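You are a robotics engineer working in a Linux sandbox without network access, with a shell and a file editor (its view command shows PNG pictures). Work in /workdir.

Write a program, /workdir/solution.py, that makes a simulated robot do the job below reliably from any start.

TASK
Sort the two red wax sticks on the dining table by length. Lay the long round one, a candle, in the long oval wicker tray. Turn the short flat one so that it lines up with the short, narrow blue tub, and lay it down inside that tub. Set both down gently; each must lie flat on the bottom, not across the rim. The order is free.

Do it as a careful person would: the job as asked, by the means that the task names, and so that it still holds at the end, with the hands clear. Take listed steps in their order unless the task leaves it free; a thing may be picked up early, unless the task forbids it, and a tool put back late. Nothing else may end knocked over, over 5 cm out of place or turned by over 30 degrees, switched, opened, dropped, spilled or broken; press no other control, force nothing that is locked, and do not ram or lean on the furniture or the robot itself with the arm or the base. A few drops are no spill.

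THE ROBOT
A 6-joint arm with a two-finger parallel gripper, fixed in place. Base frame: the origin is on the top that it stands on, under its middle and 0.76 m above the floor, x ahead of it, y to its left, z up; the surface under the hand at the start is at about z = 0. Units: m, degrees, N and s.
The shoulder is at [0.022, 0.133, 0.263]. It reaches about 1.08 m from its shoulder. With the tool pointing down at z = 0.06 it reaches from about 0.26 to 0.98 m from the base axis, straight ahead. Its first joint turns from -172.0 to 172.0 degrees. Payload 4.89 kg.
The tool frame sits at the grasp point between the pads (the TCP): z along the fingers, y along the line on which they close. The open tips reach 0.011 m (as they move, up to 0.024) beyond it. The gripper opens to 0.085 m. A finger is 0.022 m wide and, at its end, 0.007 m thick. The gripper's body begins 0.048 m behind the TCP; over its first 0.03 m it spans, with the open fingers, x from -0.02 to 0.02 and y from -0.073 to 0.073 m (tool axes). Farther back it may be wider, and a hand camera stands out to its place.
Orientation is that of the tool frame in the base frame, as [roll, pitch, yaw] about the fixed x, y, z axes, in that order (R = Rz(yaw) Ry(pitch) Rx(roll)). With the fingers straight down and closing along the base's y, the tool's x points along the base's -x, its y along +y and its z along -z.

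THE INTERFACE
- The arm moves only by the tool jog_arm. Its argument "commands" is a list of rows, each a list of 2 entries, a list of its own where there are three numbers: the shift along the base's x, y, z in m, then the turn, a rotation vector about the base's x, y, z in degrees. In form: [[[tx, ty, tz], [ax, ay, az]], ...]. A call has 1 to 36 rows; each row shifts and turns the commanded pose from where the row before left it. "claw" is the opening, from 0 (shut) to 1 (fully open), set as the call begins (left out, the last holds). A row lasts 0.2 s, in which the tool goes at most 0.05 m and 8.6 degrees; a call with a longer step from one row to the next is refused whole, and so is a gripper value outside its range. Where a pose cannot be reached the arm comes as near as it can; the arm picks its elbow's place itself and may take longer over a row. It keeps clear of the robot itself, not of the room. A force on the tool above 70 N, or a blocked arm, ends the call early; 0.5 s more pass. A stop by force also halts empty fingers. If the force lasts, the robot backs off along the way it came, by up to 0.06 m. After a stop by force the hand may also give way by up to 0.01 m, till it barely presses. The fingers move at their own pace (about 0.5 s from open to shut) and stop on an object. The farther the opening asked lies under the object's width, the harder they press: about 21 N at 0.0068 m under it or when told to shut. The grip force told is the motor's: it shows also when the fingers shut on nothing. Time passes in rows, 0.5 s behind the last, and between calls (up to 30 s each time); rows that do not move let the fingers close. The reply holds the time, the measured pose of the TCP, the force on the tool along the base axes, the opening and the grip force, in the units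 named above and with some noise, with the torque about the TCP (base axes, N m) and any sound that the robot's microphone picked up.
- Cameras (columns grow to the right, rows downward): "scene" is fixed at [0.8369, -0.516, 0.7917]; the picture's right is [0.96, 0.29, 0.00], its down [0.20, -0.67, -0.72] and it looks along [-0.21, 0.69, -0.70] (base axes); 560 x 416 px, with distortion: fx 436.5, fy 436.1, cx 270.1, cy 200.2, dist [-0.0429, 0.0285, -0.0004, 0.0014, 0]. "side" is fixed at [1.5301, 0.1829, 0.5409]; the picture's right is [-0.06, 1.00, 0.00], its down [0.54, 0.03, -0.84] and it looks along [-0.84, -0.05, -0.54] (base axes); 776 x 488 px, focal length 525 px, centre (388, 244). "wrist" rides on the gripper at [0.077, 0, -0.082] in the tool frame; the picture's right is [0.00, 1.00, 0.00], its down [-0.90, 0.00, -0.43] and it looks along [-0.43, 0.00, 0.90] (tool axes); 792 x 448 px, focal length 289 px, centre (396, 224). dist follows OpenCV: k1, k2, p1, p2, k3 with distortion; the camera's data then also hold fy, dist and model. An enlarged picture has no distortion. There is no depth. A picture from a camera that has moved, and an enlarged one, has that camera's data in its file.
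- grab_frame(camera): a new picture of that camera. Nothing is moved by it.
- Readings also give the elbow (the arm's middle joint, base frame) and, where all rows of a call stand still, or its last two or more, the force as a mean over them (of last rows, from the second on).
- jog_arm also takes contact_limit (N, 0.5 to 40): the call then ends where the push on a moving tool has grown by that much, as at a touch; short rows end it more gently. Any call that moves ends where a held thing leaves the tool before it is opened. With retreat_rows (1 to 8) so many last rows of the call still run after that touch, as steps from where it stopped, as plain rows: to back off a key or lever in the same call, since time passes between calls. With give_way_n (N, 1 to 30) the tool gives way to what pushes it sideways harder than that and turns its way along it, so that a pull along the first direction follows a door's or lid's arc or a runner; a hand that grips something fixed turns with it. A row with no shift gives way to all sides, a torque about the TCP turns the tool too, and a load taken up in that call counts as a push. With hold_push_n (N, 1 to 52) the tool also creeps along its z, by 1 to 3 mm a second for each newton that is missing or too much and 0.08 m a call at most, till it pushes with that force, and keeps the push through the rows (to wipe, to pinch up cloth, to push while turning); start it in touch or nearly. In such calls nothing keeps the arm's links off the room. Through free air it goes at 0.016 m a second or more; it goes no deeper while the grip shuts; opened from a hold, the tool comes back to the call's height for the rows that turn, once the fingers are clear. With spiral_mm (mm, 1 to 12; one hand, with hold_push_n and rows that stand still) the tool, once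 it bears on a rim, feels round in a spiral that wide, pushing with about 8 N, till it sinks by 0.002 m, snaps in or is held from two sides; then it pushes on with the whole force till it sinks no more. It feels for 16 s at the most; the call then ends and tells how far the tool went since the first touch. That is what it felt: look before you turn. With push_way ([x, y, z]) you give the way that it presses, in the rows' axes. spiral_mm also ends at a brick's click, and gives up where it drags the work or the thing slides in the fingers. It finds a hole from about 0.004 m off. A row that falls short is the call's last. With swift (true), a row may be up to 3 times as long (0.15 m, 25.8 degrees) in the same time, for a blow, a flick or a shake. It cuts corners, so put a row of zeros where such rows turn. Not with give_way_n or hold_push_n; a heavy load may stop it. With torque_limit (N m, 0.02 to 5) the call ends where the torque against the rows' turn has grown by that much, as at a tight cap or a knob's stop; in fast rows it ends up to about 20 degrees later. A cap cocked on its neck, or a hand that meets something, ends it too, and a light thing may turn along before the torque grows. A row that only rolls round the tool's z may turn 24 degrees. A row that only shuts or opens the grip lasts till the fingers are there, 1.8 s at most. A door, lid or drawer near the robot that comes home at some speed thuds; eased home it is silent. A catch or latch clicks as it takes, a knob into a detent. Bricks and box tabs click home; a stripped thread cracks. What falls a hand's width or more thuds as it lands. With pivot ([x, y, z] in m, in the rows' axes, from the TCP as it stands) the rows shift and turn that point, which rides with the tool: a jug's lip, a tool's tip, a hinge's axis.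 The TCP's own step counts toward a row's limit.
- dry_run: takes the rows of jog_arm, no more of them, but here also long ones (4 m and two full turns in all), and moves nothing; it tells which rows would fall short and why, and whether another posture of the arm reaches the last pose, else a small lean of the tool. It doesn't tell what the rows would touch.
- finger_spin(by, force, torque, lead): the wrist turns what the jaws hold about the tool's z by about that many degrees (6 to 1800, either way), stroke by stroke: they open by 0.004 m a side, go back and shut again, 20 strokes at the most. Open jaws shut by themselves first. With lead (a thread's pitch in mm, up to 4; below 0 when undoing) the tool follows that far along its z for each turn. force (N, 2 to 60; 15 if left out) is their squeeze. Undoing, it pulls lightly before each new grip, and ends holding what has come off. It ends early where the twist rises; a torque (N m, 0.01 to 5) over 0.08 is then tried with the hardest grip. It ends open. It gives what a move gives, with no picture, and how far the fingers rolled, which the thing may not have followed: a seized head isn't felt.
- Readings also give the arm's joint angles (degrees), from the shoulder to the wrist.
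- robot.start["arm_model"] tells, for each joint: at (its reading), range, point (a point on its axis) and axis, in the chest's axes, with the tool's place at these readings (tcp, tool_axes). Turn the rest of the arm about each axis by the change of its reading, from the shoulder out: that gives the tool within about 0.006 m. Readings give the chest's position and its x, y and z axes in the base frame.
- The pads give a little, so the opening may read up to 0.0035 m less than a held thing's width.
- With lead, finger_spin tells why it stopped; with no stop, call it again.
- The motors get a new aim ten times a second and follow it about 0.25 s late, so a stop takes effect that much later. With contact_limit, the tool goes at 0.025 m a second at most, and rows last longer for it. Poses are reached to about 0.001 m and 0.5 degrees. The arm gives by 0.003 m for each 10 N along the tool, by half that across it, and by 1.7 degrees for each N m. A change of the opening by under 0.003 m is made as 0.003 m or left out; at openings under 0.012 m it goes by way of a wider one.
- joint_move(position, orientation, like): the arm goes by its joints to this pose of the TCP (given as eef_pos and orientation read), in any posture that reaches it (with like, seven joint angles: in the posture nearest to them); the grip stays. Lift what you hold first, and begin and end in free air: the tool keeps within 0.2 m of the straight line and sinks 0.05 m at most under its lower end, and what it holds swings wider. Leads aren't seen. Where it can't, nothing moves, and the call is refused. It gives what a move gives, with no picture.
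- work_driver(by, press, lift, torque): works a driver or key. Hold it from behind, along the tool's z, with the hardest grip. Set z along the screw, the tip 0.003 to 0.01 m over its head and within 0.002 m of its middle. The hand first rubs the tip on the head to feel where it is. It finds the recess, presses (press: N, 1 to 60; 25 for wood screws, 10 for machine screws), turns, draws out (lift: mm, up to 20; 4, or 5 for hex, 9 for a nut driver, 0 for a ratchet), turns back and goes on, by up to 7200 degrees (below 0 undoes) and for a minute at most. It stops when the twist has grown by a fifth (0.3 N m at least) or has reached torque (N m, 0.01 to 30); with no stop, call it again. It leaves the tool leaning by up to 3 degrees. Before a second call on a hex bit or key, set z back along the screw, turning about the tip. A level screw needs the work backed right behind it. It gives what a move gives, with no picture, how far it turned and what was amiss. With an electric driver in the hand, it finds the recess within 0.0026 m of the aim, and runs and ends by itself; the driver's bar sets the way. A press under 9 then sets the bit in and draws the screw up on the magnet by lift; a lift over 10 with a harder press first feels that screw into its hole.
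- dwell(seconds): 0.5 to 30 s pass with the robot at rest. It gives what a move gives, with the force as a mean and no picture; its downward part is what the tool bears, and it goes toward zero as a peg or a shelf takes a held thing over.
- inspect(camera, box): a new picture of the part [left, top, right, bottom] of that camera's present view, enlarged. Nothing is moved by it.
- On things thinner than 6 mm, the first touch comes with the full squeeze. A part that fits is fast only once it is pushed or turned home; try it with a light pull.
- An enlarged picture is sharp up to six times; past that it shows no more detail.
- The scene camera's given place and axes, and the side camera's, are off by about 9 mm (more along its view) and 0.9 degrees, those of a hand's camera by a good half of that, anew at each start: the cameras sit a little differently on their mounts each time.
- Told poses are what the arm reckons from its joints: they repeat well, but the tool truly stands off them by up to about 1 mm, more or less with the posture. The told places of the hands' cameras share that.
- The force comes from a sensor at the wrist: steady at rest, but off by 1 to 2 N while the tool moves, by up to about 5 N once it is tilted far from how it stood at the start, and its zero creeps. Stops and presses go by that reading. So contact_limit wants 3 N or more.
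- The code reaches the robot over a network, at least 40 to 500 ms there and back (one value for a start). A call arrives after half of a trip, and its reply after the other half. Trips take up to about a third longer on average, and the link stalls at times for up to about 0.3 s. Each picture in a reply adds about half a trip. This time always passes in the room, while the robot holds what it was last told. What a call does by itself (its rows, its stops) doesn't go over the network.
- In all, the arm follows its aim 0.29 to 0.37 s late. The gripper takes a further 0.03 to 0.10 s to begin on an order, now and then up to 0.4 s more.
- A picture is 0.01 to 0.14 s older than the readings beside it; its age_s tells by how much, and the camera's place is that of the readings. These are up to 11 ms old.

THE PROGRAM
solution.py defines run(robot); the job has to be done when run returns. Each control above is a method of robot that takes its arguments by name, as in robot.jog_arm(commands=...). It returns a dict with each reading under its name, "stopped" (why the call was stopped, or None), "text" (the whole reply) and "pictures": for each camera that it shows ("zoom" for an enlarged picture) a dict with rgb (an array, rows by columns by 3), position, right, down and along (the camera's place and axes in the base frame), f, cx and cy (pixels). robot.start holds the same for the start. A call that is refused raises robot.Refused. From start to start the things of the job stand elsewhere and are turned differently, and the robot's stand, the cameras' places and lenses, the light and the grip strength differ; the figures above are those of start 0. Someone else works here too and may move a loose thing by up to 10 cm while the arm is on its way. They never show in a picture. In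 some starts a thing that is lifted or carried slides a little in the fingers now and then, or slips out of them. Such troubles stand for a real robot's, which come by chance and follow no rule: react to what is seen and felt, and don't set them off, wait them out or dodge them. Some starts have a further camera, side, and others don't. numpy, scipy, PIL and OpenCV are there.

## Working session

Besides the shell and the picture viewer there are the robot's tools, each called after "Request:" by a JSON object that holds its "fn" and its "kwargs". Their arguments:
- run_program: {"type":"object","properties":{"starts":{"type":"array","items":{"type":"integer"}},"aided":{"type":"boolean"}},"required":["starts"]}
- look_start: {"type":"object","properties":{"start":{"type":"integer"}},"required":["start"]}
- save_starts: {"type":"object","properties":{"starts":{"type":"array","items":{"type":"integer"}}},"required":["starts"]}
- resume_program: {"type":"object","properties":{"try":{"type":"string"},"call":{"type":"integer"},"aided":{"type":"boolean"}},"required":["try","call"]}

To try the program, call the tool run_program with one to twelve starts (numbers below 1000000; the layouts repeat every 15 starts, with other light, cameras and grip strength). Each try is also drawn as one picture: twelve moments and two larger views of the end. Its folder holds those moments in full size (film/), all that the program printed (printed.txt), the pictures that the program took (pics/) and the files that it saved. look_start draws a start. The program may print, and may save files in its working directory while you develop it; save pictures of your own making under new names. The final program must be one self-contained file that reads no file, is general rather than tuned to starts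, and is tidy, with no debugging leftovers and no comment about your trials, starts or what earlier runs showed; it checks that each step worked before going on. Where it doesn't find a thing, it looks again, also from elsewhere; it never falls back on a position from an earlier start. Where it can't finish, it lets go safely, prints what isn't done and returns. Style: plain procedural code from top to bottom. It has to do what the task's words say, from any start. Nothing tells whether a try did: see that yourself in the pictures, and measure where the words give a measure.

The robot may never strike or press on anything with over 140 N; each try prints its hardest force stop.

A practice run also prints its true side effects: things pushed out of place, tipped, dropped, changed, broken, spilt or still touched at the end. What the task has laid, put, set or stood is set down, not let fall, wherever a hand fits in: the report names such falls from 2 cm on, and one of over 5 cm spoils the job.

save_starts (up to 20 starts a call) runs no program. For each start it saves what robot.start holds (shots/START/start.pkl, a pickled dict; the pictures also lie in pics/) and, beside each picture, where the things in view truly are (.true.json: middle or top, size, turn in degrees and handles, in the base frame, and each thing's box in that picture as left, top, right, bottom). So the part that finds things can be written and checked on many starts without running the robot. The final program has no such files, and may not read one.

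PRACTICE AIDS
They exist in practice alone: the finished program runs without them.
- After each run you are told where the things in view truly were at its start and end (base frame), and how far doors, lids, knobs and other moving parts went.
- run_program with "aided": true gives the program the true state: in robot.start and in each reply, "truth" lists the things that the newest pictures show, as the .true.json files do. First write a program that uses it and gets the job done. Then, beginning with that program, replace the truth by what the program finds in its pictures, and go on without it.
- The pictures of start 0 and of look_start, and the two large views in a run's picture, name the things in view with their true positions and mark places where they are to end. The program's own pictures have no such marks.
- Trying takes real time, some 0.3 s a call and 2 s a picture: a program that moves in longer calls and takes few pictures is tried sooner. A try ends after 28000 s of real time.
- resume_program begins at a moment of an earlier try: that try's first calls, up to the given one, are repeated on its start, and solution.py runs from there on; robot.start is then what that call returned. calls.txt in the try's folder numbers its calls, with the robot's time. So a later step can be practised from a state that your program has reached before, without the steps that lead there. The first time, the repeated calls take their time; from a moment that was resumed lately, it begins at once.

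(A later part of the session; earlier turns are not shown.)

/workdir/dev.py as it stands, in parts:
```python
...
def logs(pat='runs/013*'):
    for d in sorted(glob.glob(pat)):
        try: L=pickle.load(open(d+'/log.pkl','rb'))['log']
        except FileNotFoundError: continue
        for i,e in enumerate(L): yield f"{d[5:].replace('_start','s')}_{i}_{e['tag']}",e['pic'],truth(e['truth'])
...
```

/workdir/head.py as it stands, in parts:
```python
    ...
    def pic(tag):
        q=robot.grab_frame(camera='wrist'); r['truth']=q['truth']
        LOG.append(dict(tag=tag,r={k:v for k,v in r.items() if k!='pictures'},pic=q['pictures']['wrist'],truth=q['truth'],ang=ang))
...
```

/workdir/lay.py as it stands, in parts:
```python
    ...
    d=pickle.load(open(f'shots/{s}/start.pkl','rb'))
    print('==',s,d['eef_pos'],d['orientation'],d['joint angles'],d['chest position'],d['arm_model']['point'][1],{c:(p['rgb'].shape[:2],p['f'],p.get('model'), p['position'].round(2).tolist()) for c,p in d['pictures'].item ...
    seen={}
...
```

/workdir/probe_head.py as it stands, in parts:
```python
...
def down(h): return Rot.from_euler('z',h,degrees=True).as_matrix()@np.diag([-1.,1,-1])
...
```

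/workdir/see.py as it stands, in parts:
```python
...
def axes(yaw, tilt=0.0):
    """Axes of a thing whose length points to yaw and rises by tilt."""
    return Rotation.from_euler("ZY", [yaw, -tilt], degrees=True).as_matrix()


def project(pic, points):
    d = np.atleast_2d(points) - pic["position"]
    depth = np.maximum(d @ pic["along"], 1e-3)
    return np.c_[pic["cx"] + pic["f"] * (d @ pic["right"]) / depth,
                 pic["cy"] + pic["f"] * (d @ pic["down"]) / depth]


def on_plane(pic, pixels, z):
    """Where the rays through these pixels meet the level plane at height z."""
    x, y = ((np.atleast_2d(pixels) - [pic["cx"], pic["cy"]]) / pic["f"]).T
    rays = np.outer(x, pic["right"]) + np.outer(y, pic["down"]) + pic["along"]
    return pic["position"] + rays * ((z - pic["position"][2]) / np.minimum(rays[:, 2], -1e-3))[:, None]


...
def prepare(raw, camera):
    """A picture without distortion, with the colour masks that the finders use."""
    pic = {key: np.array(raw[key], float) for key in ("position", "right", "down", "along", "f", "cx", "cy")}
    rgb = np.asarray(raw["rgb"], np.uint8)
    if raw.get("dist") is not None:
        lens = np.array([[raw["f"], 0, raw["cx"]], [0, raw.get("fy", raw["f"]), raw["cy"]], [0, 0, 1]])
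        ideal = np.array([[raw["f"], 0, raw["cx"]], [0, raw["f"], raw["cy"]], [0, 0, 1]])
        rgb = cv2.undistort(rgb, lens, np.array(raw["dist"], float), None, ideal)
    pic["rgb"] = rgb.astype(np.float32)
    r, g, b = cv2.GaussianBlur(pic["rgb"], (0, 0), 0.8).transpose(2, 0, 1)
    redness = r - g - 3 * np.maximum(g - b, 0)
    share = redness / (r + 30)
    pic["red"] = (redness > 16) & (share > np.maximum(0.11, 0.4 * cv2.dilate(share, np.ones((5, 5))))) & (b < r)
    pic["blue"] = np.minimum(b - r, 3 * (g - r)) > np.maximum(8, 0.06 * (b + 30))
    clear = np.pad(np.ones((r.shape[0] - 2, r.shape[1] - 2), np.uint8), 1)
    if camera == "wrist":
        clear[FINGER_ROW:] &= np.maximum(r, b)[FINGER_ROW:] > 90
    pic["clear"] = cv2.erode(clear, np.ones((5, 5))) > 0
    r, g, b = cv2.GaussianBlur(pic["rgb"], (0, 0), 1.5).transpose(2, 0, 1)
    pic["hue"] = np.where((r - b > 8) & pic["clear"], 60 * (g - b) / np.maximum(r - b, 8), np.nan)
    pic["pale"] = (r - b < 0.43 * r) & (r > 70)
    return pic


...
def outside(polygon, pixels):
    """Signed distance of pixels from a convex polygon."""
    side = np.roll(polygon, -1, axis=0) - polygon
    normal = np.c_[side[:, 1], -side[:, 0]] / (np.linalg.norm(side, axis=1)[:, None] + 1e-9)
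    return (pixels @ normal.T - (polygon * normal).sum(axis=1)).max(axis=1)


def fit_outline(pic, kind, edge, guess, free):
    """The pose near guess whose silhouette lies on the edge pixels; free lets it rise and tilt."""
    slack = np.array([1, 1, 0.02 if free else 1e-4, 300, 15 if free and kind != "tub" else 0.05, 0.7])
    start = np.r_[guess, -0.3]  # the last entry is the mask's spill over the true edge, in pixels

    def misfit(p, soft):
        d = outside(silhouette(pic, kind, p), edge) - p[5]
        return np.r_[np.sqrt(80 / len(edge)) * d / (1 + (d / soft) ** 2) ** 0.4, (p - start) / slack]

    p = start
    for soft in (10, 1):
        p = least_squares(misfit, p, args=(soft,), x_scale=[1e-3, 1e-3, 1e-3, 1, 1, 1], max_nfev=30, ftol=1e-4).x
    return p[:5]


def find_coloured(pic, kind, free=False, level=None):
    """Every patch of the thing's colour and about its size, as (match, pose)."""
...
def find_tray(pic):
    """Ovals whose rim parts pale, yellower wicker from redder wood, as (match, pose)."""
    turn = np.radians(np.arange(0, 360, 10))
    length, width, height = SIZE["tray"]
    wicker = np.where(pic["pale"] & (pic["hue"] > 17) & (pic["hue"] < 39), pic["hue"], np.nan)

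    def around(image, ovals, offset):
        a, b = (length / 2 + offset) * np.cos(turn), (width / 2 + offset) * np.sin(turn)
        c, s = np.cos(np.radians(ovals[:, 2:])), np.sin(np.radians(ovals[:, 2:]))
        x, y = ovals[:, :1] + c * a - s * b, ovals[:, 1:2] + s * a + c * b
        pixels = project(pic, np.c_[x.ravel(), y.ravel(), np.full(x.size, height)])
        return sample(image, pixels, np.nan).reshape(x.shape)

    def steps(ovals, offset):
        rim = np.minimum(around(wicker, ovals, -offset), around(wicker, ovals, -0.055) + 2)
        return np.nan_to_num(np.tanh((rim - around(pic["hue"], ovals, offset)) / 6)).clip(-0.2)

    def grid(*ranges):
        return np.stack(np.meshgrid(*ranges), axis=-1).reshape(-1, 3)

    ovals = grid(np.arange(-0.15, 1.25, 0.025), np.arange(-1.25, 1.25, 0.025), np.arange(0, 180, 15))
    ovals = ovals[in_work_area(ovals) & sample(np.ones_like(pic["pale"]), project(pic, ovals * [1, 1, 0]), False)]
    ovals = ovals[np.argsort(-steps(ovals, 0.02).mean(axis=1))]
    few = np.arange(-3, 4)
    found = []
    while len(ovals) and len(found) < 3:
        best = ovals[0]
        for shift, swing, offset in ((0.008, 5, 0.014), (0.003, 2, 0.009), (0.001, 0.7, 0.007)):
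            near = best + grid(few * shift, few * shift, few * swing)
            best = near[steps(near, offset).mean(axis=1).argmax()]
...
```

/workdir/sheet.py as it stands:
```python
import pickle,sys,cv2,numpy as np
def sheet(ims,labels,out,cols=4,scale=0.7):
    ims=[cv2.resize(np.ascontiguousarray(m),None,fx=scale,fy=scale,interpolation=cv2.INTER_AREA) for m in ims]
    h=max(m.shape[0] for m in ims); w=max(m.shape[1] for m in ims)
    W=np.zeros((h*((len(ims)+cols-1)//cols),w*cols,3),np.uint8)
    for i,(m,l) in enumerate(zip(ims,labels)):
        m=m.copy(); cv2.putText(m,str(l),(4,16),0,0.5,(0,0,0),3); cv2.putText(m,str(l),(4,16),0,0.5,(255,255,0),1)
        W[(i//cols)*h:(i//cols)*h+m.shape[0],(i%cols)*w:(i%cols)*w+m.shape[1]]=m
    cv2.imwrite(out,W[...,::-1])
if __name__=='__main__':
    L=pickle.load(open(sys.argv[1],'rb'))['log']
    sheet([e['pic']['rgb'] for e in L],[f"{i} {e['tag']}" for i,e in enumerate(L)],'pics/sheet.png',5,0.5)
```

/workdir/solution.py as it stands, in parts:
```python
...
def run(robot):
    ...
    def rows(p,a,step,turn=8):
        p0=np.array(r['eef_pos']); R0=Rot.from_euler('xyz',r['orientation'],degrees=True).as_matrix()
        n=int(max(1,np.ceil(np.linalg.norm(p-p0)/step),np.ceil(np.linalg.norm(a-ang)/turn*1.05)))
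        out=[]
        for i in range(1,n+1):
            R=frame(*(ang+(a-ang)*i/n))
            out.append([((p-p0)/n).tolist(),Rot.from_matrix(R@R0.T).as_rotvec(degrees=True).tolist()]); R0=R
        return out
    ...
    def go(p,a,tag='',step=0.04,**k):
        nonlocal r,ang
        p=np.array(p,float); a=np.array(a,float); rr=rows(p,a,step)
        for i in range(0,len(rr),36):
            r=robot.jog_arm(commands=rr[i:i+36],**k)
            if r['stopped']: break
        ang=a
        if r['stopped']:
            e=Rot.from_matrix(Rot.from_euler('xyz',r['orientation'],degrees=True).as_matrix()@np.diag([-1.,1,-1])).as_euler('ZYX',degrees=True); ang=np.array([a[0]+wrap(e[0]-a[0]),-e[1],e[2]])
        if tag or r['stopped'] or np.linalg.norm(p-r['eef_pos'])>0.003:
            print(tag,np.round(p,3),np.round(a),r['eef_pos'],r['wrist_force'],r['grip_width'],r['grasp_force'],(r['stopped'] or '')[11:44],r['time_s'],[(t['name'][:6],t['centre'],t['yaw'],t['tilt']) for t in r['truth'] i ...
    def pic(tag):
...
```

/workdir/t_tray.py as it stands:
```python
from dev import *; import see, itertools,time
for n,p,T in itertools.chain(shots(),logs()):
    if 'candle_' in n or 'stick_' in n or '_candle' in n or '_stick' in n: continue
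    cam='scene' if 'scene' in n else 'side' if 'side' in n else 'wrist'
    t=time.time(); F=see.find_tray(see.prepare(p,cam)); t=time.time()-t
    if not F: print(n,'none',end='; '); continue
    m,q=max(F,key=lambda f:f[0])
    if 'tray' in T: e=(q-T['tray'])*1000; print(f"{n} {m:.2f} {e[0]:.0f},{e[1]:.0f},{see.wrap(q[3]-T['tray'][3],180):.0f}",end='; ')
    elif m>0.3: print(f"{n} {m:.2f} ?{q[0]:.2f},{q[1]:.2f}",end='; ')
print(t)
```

```bash
cd /workdir && python - <<'E'
s=open('see.py').read()
s=s.replace('''    pic["pale"] = (r - b < 0.43 * r) & (r > 70)
''','''    pic["depth"] = (r - b) / (r + 1)
''')
s=s.replace('''np.where(pic["pale"] & (pic["hue"] > 17)''','''np.where((pic["depth"] < 0.46) & (pic["rgb"][..., 0] > 60) & (pic["hue"] > 17)''')
s=s.replace('''        return np.nan_to_num(np.tanh((rim - around(pic["hue"], ovals, offset)) / 6)).clip(-0.2)
''','''        yellower = (rim - around(pic["hue"], ovals, offset)) / 6
        paler = (around(pic["depth"], ovals, offset) - around(pic["depth"], ovals, -offset)) / 0.25
        return np.nan_to_num(np.tanh(np.maximum(yellower, paler)))
''').replace('np.ones_like(pic["pale"])','np.ones_like(pic["clear"])')
open('see.py','w').write(s)
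E
python t_tray.py | tr ';' '\n' | grep -v "hover\|tub_open\|tray_done \|tub_done " | tr '\n' ';'
```

```text
0scene 1.00 -2,15,-2; 0wrist 0.25 -56,265,-10; 0side 1.00 -10,-7,-1; 1scene 0.72 -7,9,-1; 1wrist 0.50 2,-3,3; 1side 0.75 11,-23,-1; 2scene 0.75 -5,-0,-2; 2wrist 0.33 -341,-105,58; 2side 0.81 12,-0,-3; 3scene 1.00 31,8,-1; 3wrist 0.44 -489,-393,-51; 3side 1.00 7,-9,-1; 4scene 0.83 -5,5,-2; 4wrist 0.33 -538,-68,-83; 4side 0.78 -9,1,9; 5scene 1.00 -5,-2,-1; 5wrist 0.36 -8,17,-9; 5side 0.56 71,51,38; 6scene 0.81 -2,3,-2; 6wrist 0.69 5,1,3; 6side 1.00 -6,-0,-2; 7scene 1.00 4,13,-1; 7wrist 0.42 -15,-8,-3; 7side 1.00 -5,5,3; 8scene 0.89 -4,14,-1; 8wrist 0.47 -464,-514,34; 8side 0.92 3,1,3; 9scene 0.89 10,-2,-1; 9wrist 0.42 -234,-411,60; 9side 0.92 -14,7,-4; 10scene 1.00 9,-17,-0; 10wrist 0.42 -56,59,39; 10side 0.81 -14,7,-7; 11scene 1.00 6,9,-1; 11wrist 0.36 -13,6,-4; 11side 0.78 -3,-20,0; 12scene 1.00 20,13,-1; 12wrist 0.42 -7,2,9; 12side 0.83 1,12,-1; 13scene 1.00 -4,3,1; 13wrist 0.36 -293,248,-47; 13side 0.78 -12,14,-3; 14scene 0.94 6,10,-1; 14wrist 0.33 -239,314,-27; 14side 0.92 -2,2,1; 15scene 0.86 -1,-2,0; 15wrist 0.33 -522,506,55; 15side 0.81 -10,18,1; 16scene 1.00 11,-10,-0; 16wrist 0.36 -317,430,31; 16side 1.00 -7,-3,1; 17scene 0.78 -1,-27,1; 17wrist 0.31 -261,210,-47; 17side 0.81 -3,4,0; 18scene 1.00 2,20,1; 18wrist 0.25 -336,-161,36; 18side 0.97 -0,25,1; 19scene 1.00 -3,4,0; 19wrist 0.28 -552,-70,-84; 19side 0.72 3,-1,0; 013s17_0_over 0.53 -4,-4,3; 013s17_1_tub 0.61 -11,-9,2; 013s17_2_tub 0.39 -12,-5,-1; 013s17_3_tub 0.81 -4,-1,1; 013s17_4_tray 0.75 -3,-6,2; 013s17_14_tub_done2 0.86 -2,-3,1; 013s17_23_tray_done2 0.78 -2,-6,2; 013s18_0_over 0.56 7,4,-4; 013s18_1_tub 0.58 -6,1,5; 013s18_2_tub 0.25 -287,-365,-86; 013s18_3_tub 0.39 -386,-59,25; 013s18_4_tray 0.81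 -0,1,1; 013s18_32_tub_done2 0.47 -5,1,5; 013s20_0_over 0.50 -4,3,-6; 013s20_1_tub 0.53 16,-6,-5; 013s20_2_tub 0.36 11,33,-38; 013s20_3_tub 0.42 8,-8,6; 013s20_4_tray 0.75 7,-0,2; 013s20_14_tub_done2 0.78 3,1,2; 013s20_76_tray_done2 0.72 4,-0,-1; 013s21_0_over 0.39 -25,21,16; 013s21_1_tub 0.53 -4,6,1; 013s21_2_tub 0.28 -29,8,-9; 013s21_3_tub 0.31 -402,-381,-55; 013s21_4_tray 0.81 -14,1,3; 013s21_14_tub_done2 0.31 -19,2,1; 013s21_76_tray_done2 0.75 -12,5,-2; 0.10516858100891113;
```

```bash
cd /workdir && python - <<'E'
from dev import *; import see
from scipy.optimize import least_squares
from sheet import sheet
V={}; ims=[]; ls=[]
for n,p,T in logs():
    if n.endswith('_tub') or ('tub_done' in n and 's18' not in n):
        pic=see.prepare(p,'wrist'); F=[f for f in see.find_coloured(pic,'tub',True) if np.linalg.norm(f[1][:2]-T['tub'][:2])<0.05]
        if not F: continue
        cs=cv2.findContours(pic['blue'].astype('u1'),cv2.RETR_EXTERNAL,cv2.CHAIN_APPROX_NONE)[0]; uv=see.project(pic,T['tub'][:3])[0]
        c=max(cs,key=lambda c:cv2.pointPolygonTest(c,tuple(map(float,uv)),True))[:,0]; c=c[pic['clear'][c[:,1],c[:,0]]].astype(float)
        V.setdefault(n[:6],[]).append((pic,T['tub'],c[::3]))
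        if len(ims)<8 and n.endswith('_tub'): ims.append(cv2.resize(cv2.getRectSubPix(p['rgb'],(160,160),tuple(map(float,uv))),None,fx=2.4,fy=2.4,interpolation=cv2.INTER_CUBIC)); ls.append(n)
sheet(ims,ls,'pics/sheet.png',4,1)
turn=np.radians(np.arange(7.5,360,15)); c,s=np.cos(turn),np.sin(turn)
def ring(a,b,r,z): return np.c_[np.sign(c)*(a-r)+r*c,np.sign(s)*(b-r)+r*s,0*c+z]
def res(x):
    o=[]; L,W,r,ta,H=x[:5]
    for i,(k,vs) in enumerate(V.items()):
        e=x[5+i*9:14+i*9]
        for pic,t,edge in vs:
            q=dict(pic); M=np.c_[pic['right'],pic['down'],pic['along']]; M2=M@see.Rotation.from_rotvec(e[3:6]).as_matrix()
            q['position']=pic['position']+M@e[:3]; q['right'],q['down'],q['along']=M2.T
            P=np.vstack([ring(L,W,r,H),ring(L-ta,W-ta,r,0)])@see.axes(t[3]+e[8]*100).T+[t[0]+e[6],t[1]+e[7],0]
            px=see.project(q,P); px=px[cv2.convexHull(px.astype('f'),returnPoints=False)[:,0]]
            o.append(see.outside(px,edge)-x[-1])
        o.append(e/np.array([.005]*3+[.008]*3+[.0005,.0005,.004]))
    return np.concatenate(o)
x=least_squares(res,np.r_[.075,.03,.008,0,.03,np.zeros(9*len(V)),-.5],loss='soft_l1',f_scale=0.7,x_scale='jac').x
print(x[:5].round(4),x[-1],np.median(np.abs(res(x)))); print((x[5:-1].reshape(-1,9)*1000).round(1))
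E
```

```text
[0.0755 0.0304 0.0112 0.0008 0.0213] -0.1740982584573497 0.31068657453161663
[[  4.7  -0.9  -4.5   3.2   0.2  12.    0.9  -1.1  -4.7]
 [ -1.2  -2.4  -0.8   7.3   0.1   2.5   0.6  -0.1   0.8]
 [ -2.3  -3.7  16.4   2.7  -1.5   2.2   0.   -0.6  -0.4]
 [ -0.2   0.7   6.8 -11.   -4.8   8.    0.1  -0.5  -3.1]]
```

View /workdir/pics/sheet.png

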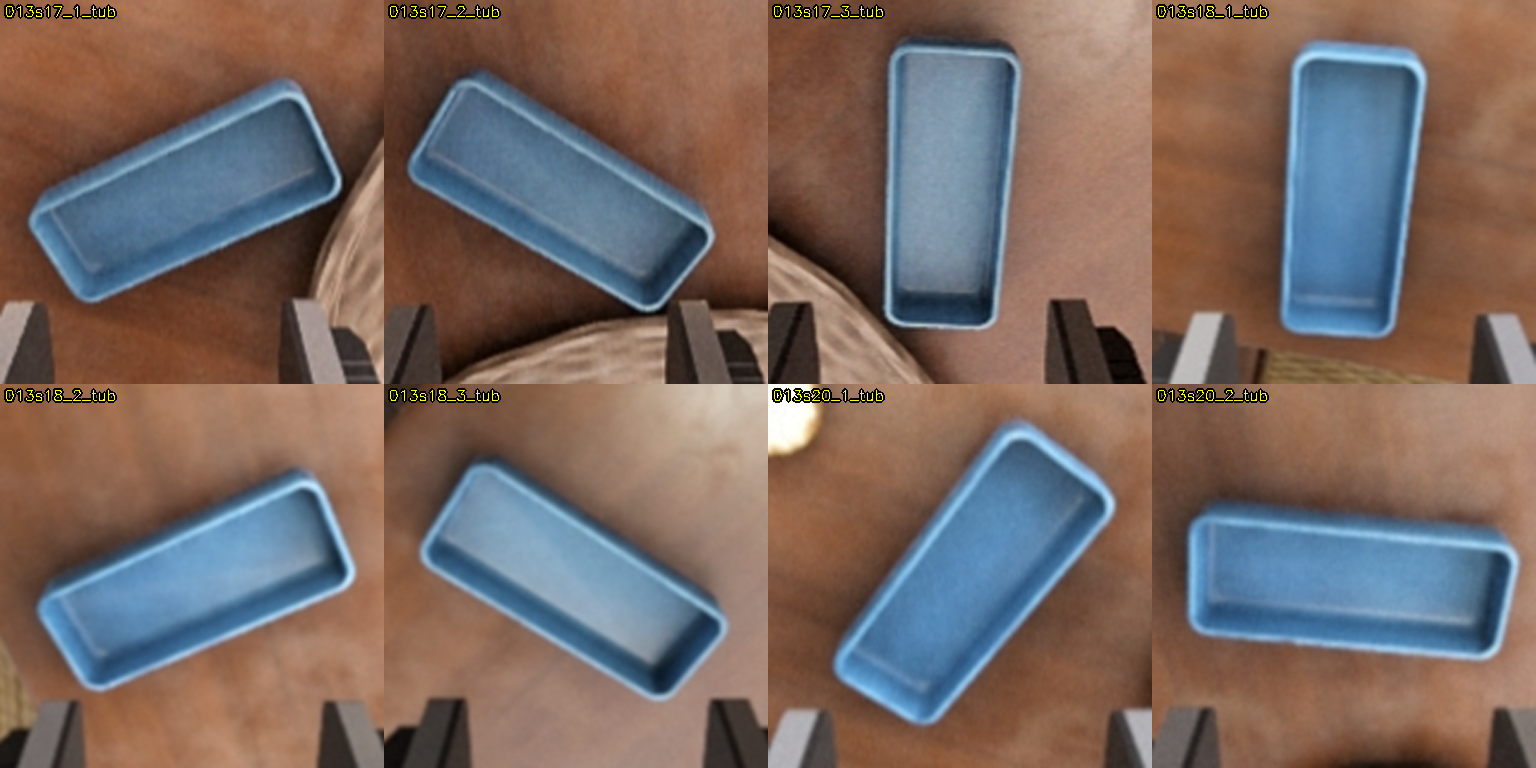

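```bash
cd /workdir && cat > main.py <<'E'
"""Lay the candle in the wicker tray and the flat wax stick in the blue tub.

A thing's pose is [x, y, z, yaw, tilt]: its middle, the way its length points and how that rises.
A hand pose is [x, y, z, heading, pitch, roll]: with all angles zero the fingers point down, close
along y, and the hand camera is on the side of the base. Units are m and degrees.
"""
import itertools

import cv2
import numpy as np
from scipy.optimize import least_squares
from scipy.spatial.transform import Rotation

HOLDER = {"candle": "tray", "stick": "tub"}
SIZE = {"candle": (0.19, 0.022, 0.022), "stick": (0.11, 0.025, 0.016),
        "tub": (0.15, 0.06, 0.03), "tray": (0.36, 0.229, 0.03)}
FLOOR = {"tub": 0.004, "tray": 0.008}

FULL_OPENING = 0.085
PICK_OPENING = 0.042
TIP = 0.0235                              # the fingertips reach this far past the TCP
WRIST = 0.242                             # the wrist's middle lies this far behind the TCP
WRIST_REACH = (0.295, 0.915)              # its least and greatest distance from the first joint
FIRST_JOINT = np.array([0.06, 0.0])
CAMERA = np.array([0.077, 0.0, -0.082])   # the hand camera in the tool frame
FINGER_ROW = 255                          # the fingers stand below this row of its picture
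HAND_DOWN = np.diag([-1.0, 1.0, -1.0])

TRAVEL_Z = 0.26                           # the empty hand passes over glasses and jugs
CARRY_Z = 0.042                           # the underside of a carried piece just clears the rims
TRIES = 25


# ---------------------------------------------------------------- geometry

def wrap(angle, period=360):
    return (angle + period / 2) % period - period / 2


def axes(yaw, tilt=0.0):
    return Rotation.from_euler("ZY", [yaw, -tilt], degrees=True).as_matrix()


def tool_axes(hand):
    return Rotation.from_euler("ZXY", [hand[3], hand[5], -hand[4]], degrees=True).as_matrix() @ HAND_DOWN


def facing(thing, heading):
    """The same pose, told from the end that points nearer to heading."""
    turn = wrap(thing[3] - heading, 180)
    same_end = abs(wrap(thing[3] - heading - turn)) < 90
    return np.array([*thing[:3], heading + turn, thing[4] if same_end else -thing[4]])


def apart(a, b):
    return np.linalg.norm(np.asarray(a)[:2] - np.asarray(b)[:2])


def bearing(point):
    x, y = np.asarray(point)[:2] - FIRST_JOINT
    return np.degrees(np.arctan2(y, x))


def wrist_place(hand):
    return hand[:3] - WRIST * tool_axes(hand)[:, 2]


def easy_heading(point):
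    """The heading that leaves the last joint in the middle of its range with the wrist over point."""
    return bearing(point) - np.degrees(np.arcsin(min(0.9, 0.133 / apart(point, FIRST_JOINT))))


def within_turn(hand):
    """The same hand pose with its heading counted as the last joint has to take it."""
    middle = easy_heading(wrist_place(hand))
    return np.array([*hand[:3], middle + wrap(hand[3] - middle), *hand[4:]])


def shifted(hand, shift):
    return np.array([*(hand[:3] + shift), *hand[3:]])


def backed_off(hand, distance):
    return shifted(hand, -distance * tool_axes(hand)[:, 2])


def at_height(hand, z):
    return shifted(hand, [0, 0, z - hand[2]])


def carrying_to(hand, piece, goal, roll):
    """The hand pose that takes the held piece to goal, rolled about the piece's length."""
    piece = facing(piece, hand[3])
    new = np.array([0, 0, 0, hand[3] + goal[3] - piece[3], hand[4] + goal[4] - piece[4], roll])
    new[:3] = goal[:3] - tool_axes(new) @ tool_axes(hand).T @ (piece[:3] - hand[:3])
    return within_turn(new)


def in_work_area(points):
    points = np.asarray(points)
    r = np.hypot(points[..., 0], points[..., 1])
    return (r > 0.18) & (r < 1.25) & (points[..., 0] > -0.15)


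# ---------------------------------------------------------------- pictures

def project(pic, points):
    d = np.atleast_2d(points) - pic["position"]
    depth = np.maximum(d @ pic["along"], 1e-3)
    return np.c_[pic["cx"] + pic["f"] * (d @ pic["right"]) / depth,
                 pic["cy"] + pic["f"] * (d @ pic["down"]) / depth]


def on_plane(pic, pixels, z):
    """Where the rays through these pixels meet the level plane at height z."""
    x, y = ((np.atleast_2d(pixels) - [pic["cx"], pic["cy"]]) / pic["f"]).T
    rays = np.outer(x, pic["right"]) + np.outer(y, pic["down"]) + pic["along"]
    return pic["position"] + rays * ((z - pic["position"][2]) / np.minimum(rays[:, 2], -1e-3))[:, None]


def sample(image, pixels, beyond):
    u, v = np.round(np.clip(pixels, -1, 1e4)).astype(int).T
    inside = (u >= 0) & (v >= 0) & (u < image.shape[1]) & (v < image.shape[0])
    return np.where(inside, image[v * inside, u * inside], beyond)


def prepare(raw, camera):
    """A picture without distortion, with the colour maps that the finders use."""
    pic = {key: np.array(raw[key], float) for key in ("position", "right", "down", "along", "f", "cx", "cy")}
    rgb = np.asarray(raw["rgb"], np.uint8)
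    if raw.get("dist") is not None:
        lens = np.array([[raw["f"], 0, raw["cx"]], [0, raw.get("fy", raw["f"]), raw["cy"]], [0, 0, 1]])
        ideal = np.array([[raw["f"], 0, raw["cx"]], [0, raw["f"], raw["cy"]], [0, 0, 1]])
        rgb = cv2.undistort(rgb, lens, np.array(raw["dist"], float), None, ideal)
    pic["rgb"] = rgb.astype(np.float32)

    r, g, b = cv2.GaussianBlur(pic["rgb"], (0, 0), 0.8).transpose(2, 0, 1)
    redness = r - g - 3 * np.maximum(g - b, 0)  # about zero on orange wood, with or without glare
    share = redness / (r + 30)
    pic["red"] = (redness > 16) & (share > np.maximum(0.11, 0.4 * cv2.dilate(share, np.ones((5, 5))))) & (b < r)
    pic["blue"] = np.minimum(b - r, 3 * (g - r)) > np.maximum(8, 0.06 * (b + 30))
    clear = np.pad(np.ones((r.shape[0] - 2, r.shape[1] - 2), np.uint8), 1)
    if camera == "wrist":
        clear[FINGER_ROW:] &= np.maximum(r, b)[FINGER_ROW:] > 90
    pic["clear"] = cv2.erode(clear, np.ones((5, 5))) > 0

    r, g, b = cv2.GaussianBlur(pic["rgb"], (0, 0), 1.5).transpose(2, 0, 1)
    pic["hue"] = np.where((r - b > 8) & pic["clear"], 60 * (g - b) / np.maximum(r - b, 8), np.nan)
    pic["saturation"] = (r - b) / (r + 1)
    return pic


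def corners(kind):
    """Points about the thing's middle whose convex hull is the part of it that shows its colour."""
    half = np.array(SIZE[kind]) / 2
    turn = np.radians(np.arange(7.5, 360, 15))
    circle = np.c_[np.cos(turn), np.sin(turn)]
    if kind == "candle":
        return np.vstack([np.insert(circle, 0, end, axis=1) for end in (-1, 1)]) * half
    radius, lowest = (0.01, -0.005) if kind == "tub" else (0.001, -half[2])
    ring = np.sign(circle) * (half[:2] - radius) + radius * circle
    return np.vstack([np.insert(ring, 2, z, axis=1) for z in (lowest, half[2])])


def silhouette(pic, kind, pose):
    pixels = project(pic, pose[:3] + corners(kind) @ axes(*pose[3:5]).T)
    return pixels[cv2.convexHull(pixels.astype(np.float32), returnPoints=False)[:, 0]]


def outside(polygon, pixels):
    """Signed distance of pixels from a convex polygon."""
    side = np.roll(polygon, -1, axis=0) - polygon
    normal = np.c_[side[:, 1], -side[:, 0]] / (np.linalg.norm(side, axis=1)[:, None] + 1e-9)
    return (pixels @ normal.T - (polygon * normal).sum(axis=1)).max(axis=1)


def fit_outline(pic, kind, edge, guess, free):
    """The pose near guess whose silhouette lies on the edge pixels; free lets it rise and tilt."""
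    start = np.r_[guess, -0.3]  # the last entry is how far the colour spills over the true edge, in pixels
    slack = np.array([0.1, 0.1, 0.02 if free else 1e-4, 100, 15 if free and kind != "tub" else 0.05, 0.7])

    def misfit(p, soft):
        d = outside(silhouette(pic, kind, p), edge) - p[5]
        return np.r_[np.sqrt(80 / len(edge)) * d / (1 + (d / soft) ** 2) ** 0.4, (p - start) / slack]

    p = start
    for soft in (10, 1):
        p = least_squares(misfit, p, args=(soft,), x_scale=[1e-3, 1e-3, 1e-3, 1, 1, 1], max_nfev=30, ftol=1e-4).x
    return p[:5]


def find_coloured(pic, kind, free, guess):
    """Patches of the thing's colour and about its size, as (match, pose)."""
    level = SIZE[kind][2] / 2 if guess is None else guess[2]
    mask, clear = pic["red"], pic["clear"]
    if kind == "tub":
        mask, clear = pic["blue"], clear & (cv2.dilate(pic["red"].astype(np.uint8), np.ones((7, 7))) == 0)
    found = []
    for contour in cv2.findContours(mask.astype(np.uint8), cv2.RETR_EXTERNAL, cv2.CHAIN_APPROX_NONE)[0]:
        edge = contour[:, 0]
        if cv2.contourArea(contour) < 25:
            continue
        middle, (length, width), yaw = cv2.minAreaRect(on_plane(pic, edge, level)[:, :2].astype(np.float32))
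        if length < width:
            length, width, yaw = width, length, yaw + 90
        edge = edge[clear[edge[:, 1], edge[:, 0]]].astype(float)
        if not (0.4 < length / SIZE[kind][0] < 1.9 and 0.4 < width / SIZE[kind][1] < 3.5
                and in_work_area(middle) and len(edge) > 20):
            continue
        starts = [np.array([*middle, level, yaw, 0])]
        if guess is not None and apart(guess, middle) < 0.06:
            starts.append(guess)
        for start in starts:
            pose = fit_outline(pic, kind, edge[::1 + len(edge) // 300], start, free)
            polygon = np.clip(silhouette(pic, kind, pose), -1e4, 1e4)
            patch, model = np.zeros((2, *mask.shape), np.uint8)
            cv2.drawContours(patch, [contour], 0, 1, -1)
            cv2.fillConvexPoly(model, np.round(polygon * 16).astype(np.int32), 1, shift=4)
            both, either = (patch & model & mask)[clear].sum(), (patch | model)[clear].sum()
            if both > 0.2 * cv2.contourArea(polygon.astype(np.float32)):
                found.append((both / either, pose))
    return found


def find_tray(pic):
    """Ovals whose rim parts pale, yellower wicker from redder wood, as (match, pose)."""
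    turn = np.radians(np.arange(0, 360, 10))
    length, width, height = SIZE["tray"]
    hue, saturation = pic["hue"], pic["saturation"]
    wicker = np.where((saturation < 0.46) & (pic["rgb"][..., 0] > 60) & (hue > 17) & (hue < 39), hue, np.nan)

    def around(image, ovals, offset):
        a, b = (length / 2 + offset) * np.cos(turn), (width / 2 + offset) * np.sin(turn)
        c, s = np.cos(np.radians(ovals[:, 2:])), np.sin(np.radians(ovals[:, 2:]))
        x, y = ovals[:, :1] + c * a - s * b, ovals[:, 1:2] + s * a + c * b
        pixels = project(pic, np.c_[x.ravel(), y.ravel(), np.full(x.size, height)])
        return sample(image, pixels, np.nan).reshape(x.shape)

    def steps(ovals, offset):
        rim = np.minimum(around(wicker, ovals, -offset), around(wicker, ovals, -0.055) + 2)
        yellower = (rim - around(hue, ovals, offset)) / 6
        paler = (around(saturation, ovals, offset) - around(saturation, ovals, -offset)) / 0.25
        return np.nan_to_num(np.tanh(np.maximum(yellower, paler)))

    def grid(*ranges):
        return np.stack(np.meshgrid(*ranges), axis=-1).reshape(-1, 3)

    ovals = grid(np.arange(-0.15, 1.25, 0.025), np.arange(-1.25, 1.25, 0.025), np.arange(0, 180, 15))
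    in_view = sample(np.ones_like(pic["clear"]), project(pic, ovals * [1, 1, 0]), False)
    ovals = ovals[in_work_area(ovals) & in_view]
    ovals = ovals[np.argsort(-steps(ovals, 0.02).mean(axis=1))]
    few = np.arange(-3, 4)
    found = []
    while len(ovals) and len(found) < 3:
        best = ovals[0]
        for shift, swing, offset in ((0.008, 5, 0.014), (0.003, 2, 0.009), (0.001, 0.7, 0.007)):
            near = best + grid(few * shift, few * shift, few * swing)
            best = near[steps(near, offset).mean(axis=1).argmax()]
        found.append((np.mean(steps(best[None], 0.012) > 0.35), np.array([*best[:2], height / 2, best[2], 0])))
        ovals = ovals[np.linalg.norm(ovals[:, :2] - ovals[0, :2], axis=1) > 0.1]
    return found


def find(pic, kind, guess=None, free=False):
    """Poses at which the picture shows the thing, the best first; with a guess, only those near it."""
    found = find_tray(pic) if kind == "tray" else find_coloured(pic, kind, free, guess)
    if kind in HOLDER and guess is None:
        rivals = find_coloured(pic, "stick" if kind == "candle" else "candle", free, None)
        found = [(m, p) for m, p in found if not any(apart(p, q) < 0.05 and n > m for n, q in rivals)]
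    found = [(m, p) for m, p in found if m > 0.6 and (guess is None or apart(p, guess) < 0.15)]
    return [pose for _, pose in sorted(found, key=lambda entry: -entry[0])]


# ---------------------------------------------------------------- moving

def hand_now(arm):
    reading = arm["reading"]
    turned = Rotation.from_euler("xyz", reading["orientation"], degrees=True).as_matrix() @ HAND_DOWN
    heading, roll, pitch = Rotation.from_matrix(turned).as_euler("ZXY", degrees=True)
    by_joints = reading["joint angles"][0] - reading["joint angles"][-1]
    return np.array([*reading["eef_pos"], by_joints + wrap(heading - by_joints), -pitch, roll])


def rows_through(start, path, step, turn):
    rows = []
    for goal in path:
        count = int(np.ceil(max(np.linalg.norm(goal[:3] - start[:3]) / step,
                                np.linalg.norm(goal[3:] - start[3:]) / turn, 1)))
        for a, b in itertools.pairwise(np.linspace(start, goal, count + 1)):
            spin = Rotation.from_matrix(tool_axes(b) @ tool_axes(a).T).as_rotvec(degrees=True)
            rows.append([(b[:3] - a[:3]).tolist(), spin.tolist()])
        start = goal
    return rows


def reachable(arm, path):
    rows = rows_through(hand_now(arm), path, 0.4, 60)
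    try:
        return "every row is in reach" in arm["robot"].dry_run(commands=rows)["text"]
    except arm["robot"].Refused:
        return False


def move(arm, path, step=0.04, **options):
    """Take the hand through these poses; tell whether it got there."""
    rows = rows_through(hand_now(arm), path, step, 7.5)
    for first in range(0, len(rows), 36):
        arm["reading"] = arm["robot"].jog_arm(commands=rows[first:first + 36], **options)
        if arm["reading"]["stopped"]:
            return False
    return np.linalg.norm(hand_now(arm)[:3] - path[-1][:3]) < 0.005


def set_fingers(arm, opening):
    arm["reading"] = arm["robot"].jog_arm(commands=[[[0, 0, 0], [0, 0, 0]]], claw=opening / FULL_OPENING)
    return arm["reading"]["grip_width"]


def holding(arm):
    return arm["reading"]["grip_width"] > 0.01 and arm["reading"]["grasp_force"] > 3


def way_to(arm, goal):
    """A path for the empty hand: up, round the base over everything on the table, and down."""
    start = hand_now(arm)
    if apart(start, goal) < 0.03 and np.abs(goal[3:] - start[3:]).max() < 20:
        return [goal]
    ends = [at_height(hand, max(hand[2], TRAVEL_Z)) for hand in (start, goal)]
    count = 2 + int(abs(bearing(goal) - bearing(start)) / 25)
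    path = np.linspace(*ends, count)
    turn = np.radians(np.linspace(bearing(start), bearing(goal), count))
    radius = np.linspace(apart(start, FIRST_JOINT), apart(goal, FIRST_JOINT), count)
    path[:, :2] = FIRST_JOINT + radius[:, None] * np.c_[np.cos(turn), np.sin(turn)]
    return [*path, goal]


# ---------------------------------------------------------------- looking

def take(arm, camera="wrist"):
    pic = prepare(arm["robot"].grab_frame(camera=camera)["pictures"][camera], camera)
    if camera == "wrist":
        pic["position"] -= tool_axes(hand_now(arm)) @ arm["camera_error"]
    return pic


def look_at(arm, point, distance, heading=None):
    """A picture of point from above, with the hand leaning as far as the arm's reach needs."""
    outward = 1 if apart(point, FIRST_JOINT) > 0.6 else -1
    headings = [easy_heading(point) + turn for turn in (0, 70, -70)] if heading is None else [heading]
    for lean, heading in itertools.product((0, 10, 20, 30, 40), headings):
        side = np.radians(bearing(point) - heading)
        hand = np.array([0, 0, 0, heading, outward * lean * np.cos(side), outward * lean * np.sin(side)])
        aim = CAMERA + distance * np.array([-0.16, 0, 0.987])  # shows in the middle of the rows above the fingers
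        hand[:3] = point[:3] - tool_axes(hand) @ aim
        path = way_to(arm, within_turn(hand))
        if WRIST_REACH[0] < apart(wrist_place(hand), FIRST_JOINT) < WRIST_REACH[1] and reachable(arm, path):
            move(arm, path, claw=PICK_OPENING / FULL_OPENING)
            break
    return take(arm)


def sightings(arm, kind):
    """Rough places of the thing: the last known one, then by the fixed cameras, then from a sweep."""
    if kind in arm["known"]:
        yield arm["known"].pop(kind)
    for camera in arm["fixed_cameras"]:
        yield from find(take(arm, camera), kind)[:2]
    for radius, turn in itertools.product((0.75, 0.45), (0, -35, 35)):
        spot = np.array([*FIRST_JOINT, 0]) + radius * axes(turn)[:, 0]
        yield from find(look_at(arm, spot, 0.5), kind)[:2]
        for camera in arm["fixed_cameras"]:
            yield from find(take(arm, camera), kind)[:1]


def locate(arm, kind):
    """The thing's pose as the hand camera sees it from above, or None."""
    for rough in sightings(arm, kind):
        for _ in range(3):
            found = find(look_at(arm, rough, 0.45 if kind == "tray" else 0.33), kind)
            if not found:
                break
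            if apart(found[0], rough) < 0.05:
                arm["known"][kind] = found[0]
                return found[0]
            rough = found[0]
    return None


def calibrate(arm):
    """Measure how the hand camera sits off its told place, from two close views of the tub."""
    for _ in range(3):
        tub = locate(arm, "tub")
        if tub is None:
            return
        middle = easy_heading(tub)
        first = facing(tub, middle)[3]
        views = []
        for heading in (first - np.copysign(150, first - middle), first):
            seen = find(look_at(arm, tub, 0.25, heading), "tub", tub, free=True)
            views += [(tool_axes(hand_now(arm)), pose[:3] - [0, 0, SIZE["tub"][2] / 2]) for pose in seen[:1]]
        if len(views) == 2:
            terms = np.vstack([np.c_[turned, np.eye(3)[:, :2]] for turned, _ in views])
            error = np.linalg.lstsq(terms, np.concatenate([place for _, place in views]), rcond=None)[0][:3]
            if np.linalg.norm(error[:2]) < 0.014 and abs(error[2]) < 0.025:
                arm["camera_error"] = error
                return


def lies_in(kind, piece, holder):
    """Whether both ends of the piece are over the holder's floor."""
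    ends = piece[:3] + np.outer([-1, 1], axes(*piece[3:])[:, 0]) * SIZE[kind][0] / 2
    along, across, _ = np.abs((ends - holder[:3]) @ axes(holder[3])).T
    if kind == "candle":
        return bool(np.all(np.hypot(along / 0.14, across / 0.075) < 1))
    return bool(np.all(along < 0.074) and np.all(across < 0.018))


def is_done(arm, kind):
    """Look whether the piece lies flat on the floor of its holder."""
    holder = locate(arm, HOLDER[kind])
    if holder is None:
        return False
    inside = np.array([*holder[:2], FLOOR[HOLDER[kind]] + SIZE[kind][2] / 2, holder[3], 0])
    if kind == "candle":
        return any(lies_in(kind, piece, holder) for piece in find(take(arm), kind, inside)[:1])
    if not find(take(arm), kind, inside):
        return False
    pic = look_at(arm, holder, 0.25, facing(holder, easy_heading(holder))[3])
    pairs = zip(find(pic, kind, inside, free=True)[:1], find(pic, "tub", holder))
    return any(lies_in(kind, piece, tub) and piece[2] < inside[2] + 0.012 for piece, tub in pairs)


# ---------------------------------------------------------------- planning

def grip_pose(kind, piece, offset, pitch, roll):
    """The hand pose on the piece, offset along its length, as deep as the surface under it lets."""
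    room = SIZE[kind][2] / 2 - (0.0025 if kind == "candle" else 0.004)
    p, r = np.radians(np.abs([pitch, roll]))
    depth = ((room - (PICK_OPENING / 2 + 0.005) * np.sin(r)) / np.cos(r) - 0.011 * np.sin(p)) / np.cos(p)
    point = piece[:3] + offset * axes(*piece[3:])[:, 0]
    return within_turn(backed_off(np.array([*point, piece[3], pitch + piece[4], roll]), TIP - depth))


def resting_pose(kind, holder, heading, nearer):
    """Where the piece is to lie: in the holder's middle, or that share nearer to the base."""
    turned = axes(holder[3])
    spot = holder[:3] - nearer * turned @ ([0.015, 0.03, 0] * (axes(bearing(holder))[:, 0] @ turned))
    return np.array([*spot[:2], FLOOR[HOLDER[kind]] + SIZE[kind][2] / 2, facing(holder, heading)[3], 0])


def carry_path(kind, hand, piece, over):
    """Lift the piece just over the rims and bring it to the pose over, turning in the middle of the way."""
    lifted = shifted(hand, [0, 0, max(0.012, CARRY_Z + SIZE[kind][2] / 2 - piece[2])])
    path = [lifted]
    if apart(piece, FIRST_JOINT) < 0.36:  # the robot's base plate may overhang the piece
        away = np.array([*(over - hand)[:2], 0]) / apart(over, hand)
        path = [shifted(hand, [0, 0, 0.012]), shifted(hand, 0.04 * away + [0, 0, 0.012]), shifted(lifted, 0.07 * away)]
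    leg = np.array([*(over - path[-1])[:2], 0])
    return [*path, shifted(path[-1], 0.3 * leg), shifted(over, -0.15 * leg), over]


def strain(hand):
    """How awkward a pose is for the arm; infinite if it is out of reach."""
    wrist = wrist_place(hand)
    radius, twist = apart(wrist, FIRST_JOINT), abs(hand[3] - easy_heading(wrist))
    margin = min(radius - WRIST_REACH[0], WRIST_REACH[1] - radius)
    return np.inf if margin < 0 or twist > 172 else max(0, 1 - margin / 0.015) + (twist / 150) ** 2


def plan_move(arm, kind, piece, holder):
    """The plainest way to hold the piece with which the arm reaches both it and its holder, or None."""
    leans = (0, -8, 8, -16, 16, -24, 24, -30, 30)
    round_piece = kind == "candle"
    options = []
    for pitch, offset in itertools.product(leans if round_piece else leans[:5], (0, -0.02, 0.02, -0.04, 0.04)):
        picks, places = [], []
        for heading, roll in itertools.product((piece[3], piece[3] + 180), (0, -6, 6) if round_piece else (0,)):
            end_on = facing(piece, heading)
            hand = grip_pose(kind, end_on, offset, pitch, roll)
            picks.append((strain(hand) + abs(roll) / 3, hand, (hand[3], offset, pitch, roll)))
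        hand = grip_pose(kind, piece, offset, pitch, 0)
        for heading, roll, nearer in itertools.product((holder[3], holder[3] + 180), leans if round_piece else (0,),
                                                       (0, 1) if round_piece else (0,)):
            place = carrying_to(hand, piece, resting_pose(kind, holder, heading, nearer), roll)
            places.append((strain(place) + abs(roll) / 10 + 0.7 * nearer, place, (place[3], roll, nearer)))
        for pick, place in itertools.product(picks, sorted(places, key=lambda entry: entry[0])[:3]):
            cost = pick[0] + place[0] + abs(pitch) / 10 + abs(offset) / 0.015 + abs(pick[1][3] - place[1][3]) / 250
            options.append((cost, pick[1:], place[1:]))

    pickable = {}
    for cost, (hand, grip), (place, release) in sorted(options, key=lambda entry: entry[0])[:400]:
        if cost == np.inf:
            break
        path = [*way_to(arm, backed_off(hand, 0.07)), hand]
        if grip not in pickable:
            pickable[grip] = reachable(arm, path)
        over = shifted(place, [0, 0, CARRY_Z - FLOOR[HOLDER[kind]]])
        if pickable[grip] and reachable(arm, [*path, *carry_path(kind, hand, piece, over), place]):
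            return grip, release
    return None


# ---------------------------------------------------------------- handling

def pick_up(arm, kind, piece, grip):
    """Close the fingers on the piece; give its pose, or None if it has moved or isn't held."""
    heading, *hold = grip
    piece = facing(piece, heading)
    if not move(arm, way_to(arm, backed_off(grip_pose(kind, piece, *hold), 0.07)), claw=PICK_OPENING / FULL_OPENING):
        return None
    pic = take(arm)
    seen = find(pic, kind, piece, free=True)
    if seen and seen[0][2] < SIZE[kind][2] / 2 + 0.005 and abs(seen[0][4]) < 4:
        seen = find(pic, kind, np.array([*seen[0][:2], SIZE[kind][2] / 2, seen[0][3], 0]))
    if not seen:
        return None
    expected, piece = piece, facing(seen[0], heading)
    arm["known"][kind] = piece
    if apart(piece, expected) > 0.025 or abs(piece[3] - expected[3]) > 15:
        return None

    hand = grip_pose(kind, piece, *hold)
    move(arm, [backed_off(hand, 0.045)], step=0.02)
    if not move(arm, [hand], step=0.01, contact_limit=3):
        move(arm, [backed_off(hand_now(arm), 0.0015)])
    seen = find(take(arm), kind, piece)
    still_there = seen and apart(seen[0], piece) < 0.01 and abs(wrap(seen[0][3] - piece[3], 180)) < 8
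    if still_there and np.linalg.norm(hand_now(arm)[:3] - hand[:3]) < 0.008:
        width = set_fingers(arm, 0)
        if holding(arm) and width < SIZE[kind][1] + 0.002:
            return piece
        set_fingers(arm, PICK_OPENING)
    move(arm, [backed_off(hand_now(arm), 0.06)], step=0.02)
    return None


def held_pose(hand, piece, now):
    """Where the piece is with the hand at now, if it has kept its place in the fingers."""
    middle = now[:3] + tool_axes(now) @ tool_axes(hand).T @ (piece[:3] - hand[:3])
    return np.array([*middle, piece[3] + now[3] - hand[3], piece[4] + now[4] - hand[4]])


def line_up(arm, kind, piece, holder, release):
    """Carry the piece over its holder and line it up there; give the hand pose that sets it down, or None."""
    heading, roll, nearer = release
    hand = hand_now(arm)
    piece = facing(piece, hand[3])
    rise = [0, 0, CARRY_Z - FLOOR[HOLDER[kind]]]
    place = carrying_to(hand, piece, resting_pose(kind, holder, heading, nearer), roll)
    path = carry_path(kind, hand, piece, shifted(place, rise))
    for _ in range(6):
        arrived = move(arm, path, step=0.025)
        piece, hand = held_pose(hand, piece, hand_now(arm)), hand_now(arm)
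        arm["known"][kind] = np.array([*piece[:2], SIZE[kind][2] / 2, piece[3], 0])
        if not (arrived and holding(arm)):
            return None
        pic = take(arm)
        seen = find(pic, kind, piece, free=True)
        if seen and apart(seen[0], piece) < 0.04:
            piece = facing(seen[0], hand[3])
        if kind == "stick":
            seen = find(pic, "tub", holder)
            if not seen:
                return None
            holder = arm["known"]["tub"] = seen[0]
        goal = resting_pose(kind, holder, heading, nearer)
        if abs(piece[4]) < 3:
            piece[4] = 0
        place = carrying_to(hand, piece, goal, roll)
        along, across, _ = np.abs((goal[:3] - piece[:3]) @ axes(goal[3]))
        slack = (0.004, 0.001, 1.2) if kind == "stick" else (0.008, 0.008, 4)
        if along < slack[0] and across < slack[1] and abs(place[3] - hand[3]) < slack[2] and piece[4] == 0:
            return place
        path = [shifted(place, rise)]
    return place if along < 0.01 and across < 3 * slack[1] else None


def let_go_in_tub(arm):
    """Release between walls that leave the fingers hardly any room to open."""
    width = arm["reading"]["grip_width"]
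    set_fingers(arm, 0.038)
    if set_fingers(arm, max(0.0262, width + 0.001)) > 0.0265:  # they would wedge and lift the tub
        set_fingers(arm, 0)
    move(arm, [at_height(hand_now(arm), 0.046)], step=0.003)
    set_fingers(arm, 0.029)


def set_down(arm, kind, place):
    """Lower the piece till it touches, let go and draw back."""
    move(arm, [shifted(place, [0, 0, -0.006])], step=0.003, contact_limit=3)
    if kind == "stick" and holding(arm):
        let_go_in_tub(arm)
    elif holding(arm):
        move(arm, [shifted(hand_now(arm), [0, 0, 0.0015 * (abs(place[5]) > 10)])])
        set_fingers(arm, SIZE[kind][1] + 0.008)
    move(arm, [backed_off(hand_now(arm), 0.06)], step=0.01)


def put_down_here(arm):
    """Set what the hand holds on whatever is under it, and draw back."""
    if holding(arm):
        move(arm, [at_height(hand_now(arm), TIP)], step=0.003, contact_limit=3)
        set_fingers(arm, arm["reading"]["grip_width"] + 0.006)
    move(arm, [backed_off(hand_now(arm), 0.04)], step=0.01)


def sort_piece(arm, kind):
    """Bring the piece into its holder, anew after each mishap; give what is amiss, or None."""
    for _ in range(TRIES):
        if is_done(arm, kind):
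            return None
        holder = arm["known"].get(HOLDER[kind])
        piece = None if holder is None else locate(arm, kind)
        if piece is None:
            return f"the {HOLDER[kind] if holder is None else kind} was not found"
        plan = plan_move(arm, kind, piece, holder)
        if plan is None:
            return "the arm does not reach"
        piece = pick_up(arm, kind, piece, plan[0])
        if piece is None:
            continue
        place = line_up(arm, kind, piece, holder, plan[1])
        if place is None:
            put_down_here(arm)
        else:
            set_down(arm, kind, place)
    return None if is_done(arm, kind) else "it could not be laid flat inside"


def run(robot):
    arm = {"robot": robot, "reading": robot.start, "camera_error": np.zeros(3), "known": {},
           "fixed_cameras": [name for name in ("scene", "side") if name in robot.start["pictures"]]}
    calibrate(arm)
    amiss = {kind: sort_piece(arm, kind) for kind in HOLDER}
    move(arm, [at_height(hand_now(arm), max(TRAVEL_Z, hand_now(arm)[2]))])
    for kind, trouble in amiss.items():
        print(f"The {kind} lies in the {HOLDER[kind]}." if trouble is None
              else f"Not done: the {kind} is not in the {HOLDER[kind]}: {trouble}.")
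E
cat > wrapdev.py <<'E'


# ---- practice wrapper
import pickle, time
_run = run
_LOG = []
_NM = {'candle': 'candle', 'bottle wax stick': 'stick', 'laundry tablet tub': 'tub', 'wicker tray': 'tray', 'wine glass': 'glass'}
_S = {'t': 0, 'dry': 0, 'T': {}, 'tag': ''}
_F = None
def _p(*a):
    print(f"{_S['t']:.0f}", *a, file=_F, flush=True)
def _fmt(v):
    if isinstance(v, np.ndarray) and v.ndim == 1 and len(v) >= 5:
        return '[' + ' '.join([f'{x*1000:.0f}' for x in v[:3]] + [f'{x:.0f}' for x in v[3:]]) + ']'
    if isinstance(v, (tuple, list)): return '(' + ' '.join(_fmt(x) for x in v) + ')'
    if isinstance(v, float): return f'{v:.3g}'
    return str(v)
class _R:
    def __init__(s, r): s.r = r; s.start = r.start; s.Refused = r.Refused
    def __getattr__(s, n):
        def f(**k):
            q = getattr(s.r, n)(**k)
            _S['t'] = q.get('time_s', _S['t'])
            for t in q.get('truth', []):
                kk = _NM.get(t['name'])
                if kk and 'centre' in t: _S['T'][kk] = np.array([*t['centre'], t['yaw'] + (90 if kk == 'candle' else 0), t['tilt']], float)
            if n == 'dry_run':
                _S['dry'] += 1
                if 'every row' not in q['text'] and _S['dry'] < 4: _p('    dry', q['text'][:130])
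            if n == 'grab_frame':
                _LOG.append(dict(tag=_S['tag'] + '.' + k['camera'], pic=q['pictures'][k['camera']], truth=q.get('truth', []), t=_S['t']))
            if n == 'jog_arm':
                if q['stopped']: _p('    stop', q['stopped'][:45], q['eef_pos'], q['wrist_force'])
                if 'claw' in k and len(k['commands']) == 1 and not any(k['commands'][0][0]): _p('    claw', round(k['claw'] * 85, 1), '->', round(q['grip_width'] * 1000, 1), q['grasp_force'])
            return q
        return f
def _trace(name):
    fn = globals()[name]
    def g(arm, *a, **k):
        _S['dry'] = 0; old = _S['tag']; _S['tag'] = name + ('_' + a[0] if a and isinstance(a[0], str) else '')
        out = fn(arm, *a, **k); _S['tag'] = old
        kind = a[0] if a and isinstance(a[0], str) else ''
        _p(name, kind, _fmt(out), *(['dry', _S['dry']] if name == 'plan_move' else []), *([(arm['camera_error'] * 1000).round(1)] if name == 'calibrate' else []),
           *(['true', _fmt(_S['T'][kind])] if kind in _S['T'] else []), *(['tub', _fmt(_S['T']['tub'])] if kind == 'stick' and 'tub' in _S['T'] and name in ('line_up', 'set_down') else []))
        return out
    globals()[name] = g
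for _n in ('calibrate', 'locate', 'is_done', 'plan_move', 'pick_up', 'line_up', 'set_down', 'put_down_here'): _trace(_n)
_move = move
def move(arm, path, *a, **k):
    ok = _move(arm, path, *a, **k)
    if not ok and not arm['reading']['stopped']: _p('    SHORT', _fmt(path[-1]), _fmt(hand_now(arm)))
    return ok
def run(robot):
    global _F
    _F = open('trace.txt', 'w')
    try: _run(_R(robot))
    finally: pickle.dump(dict(log=_LOG), open('log.pkl', 'wb'))
E
cat > last.sh <<'E'
n=$(ls -d runs/* | sed 's/_start.*//' | sort | tail -1); for d in ${n}_*; do echo "## $d"; cut -c1-${1:-170} $d/trace.txt; done
E
cat main.py wrapdev.py > solution.py; python -c "import solution"
```

```text
(no output)
```

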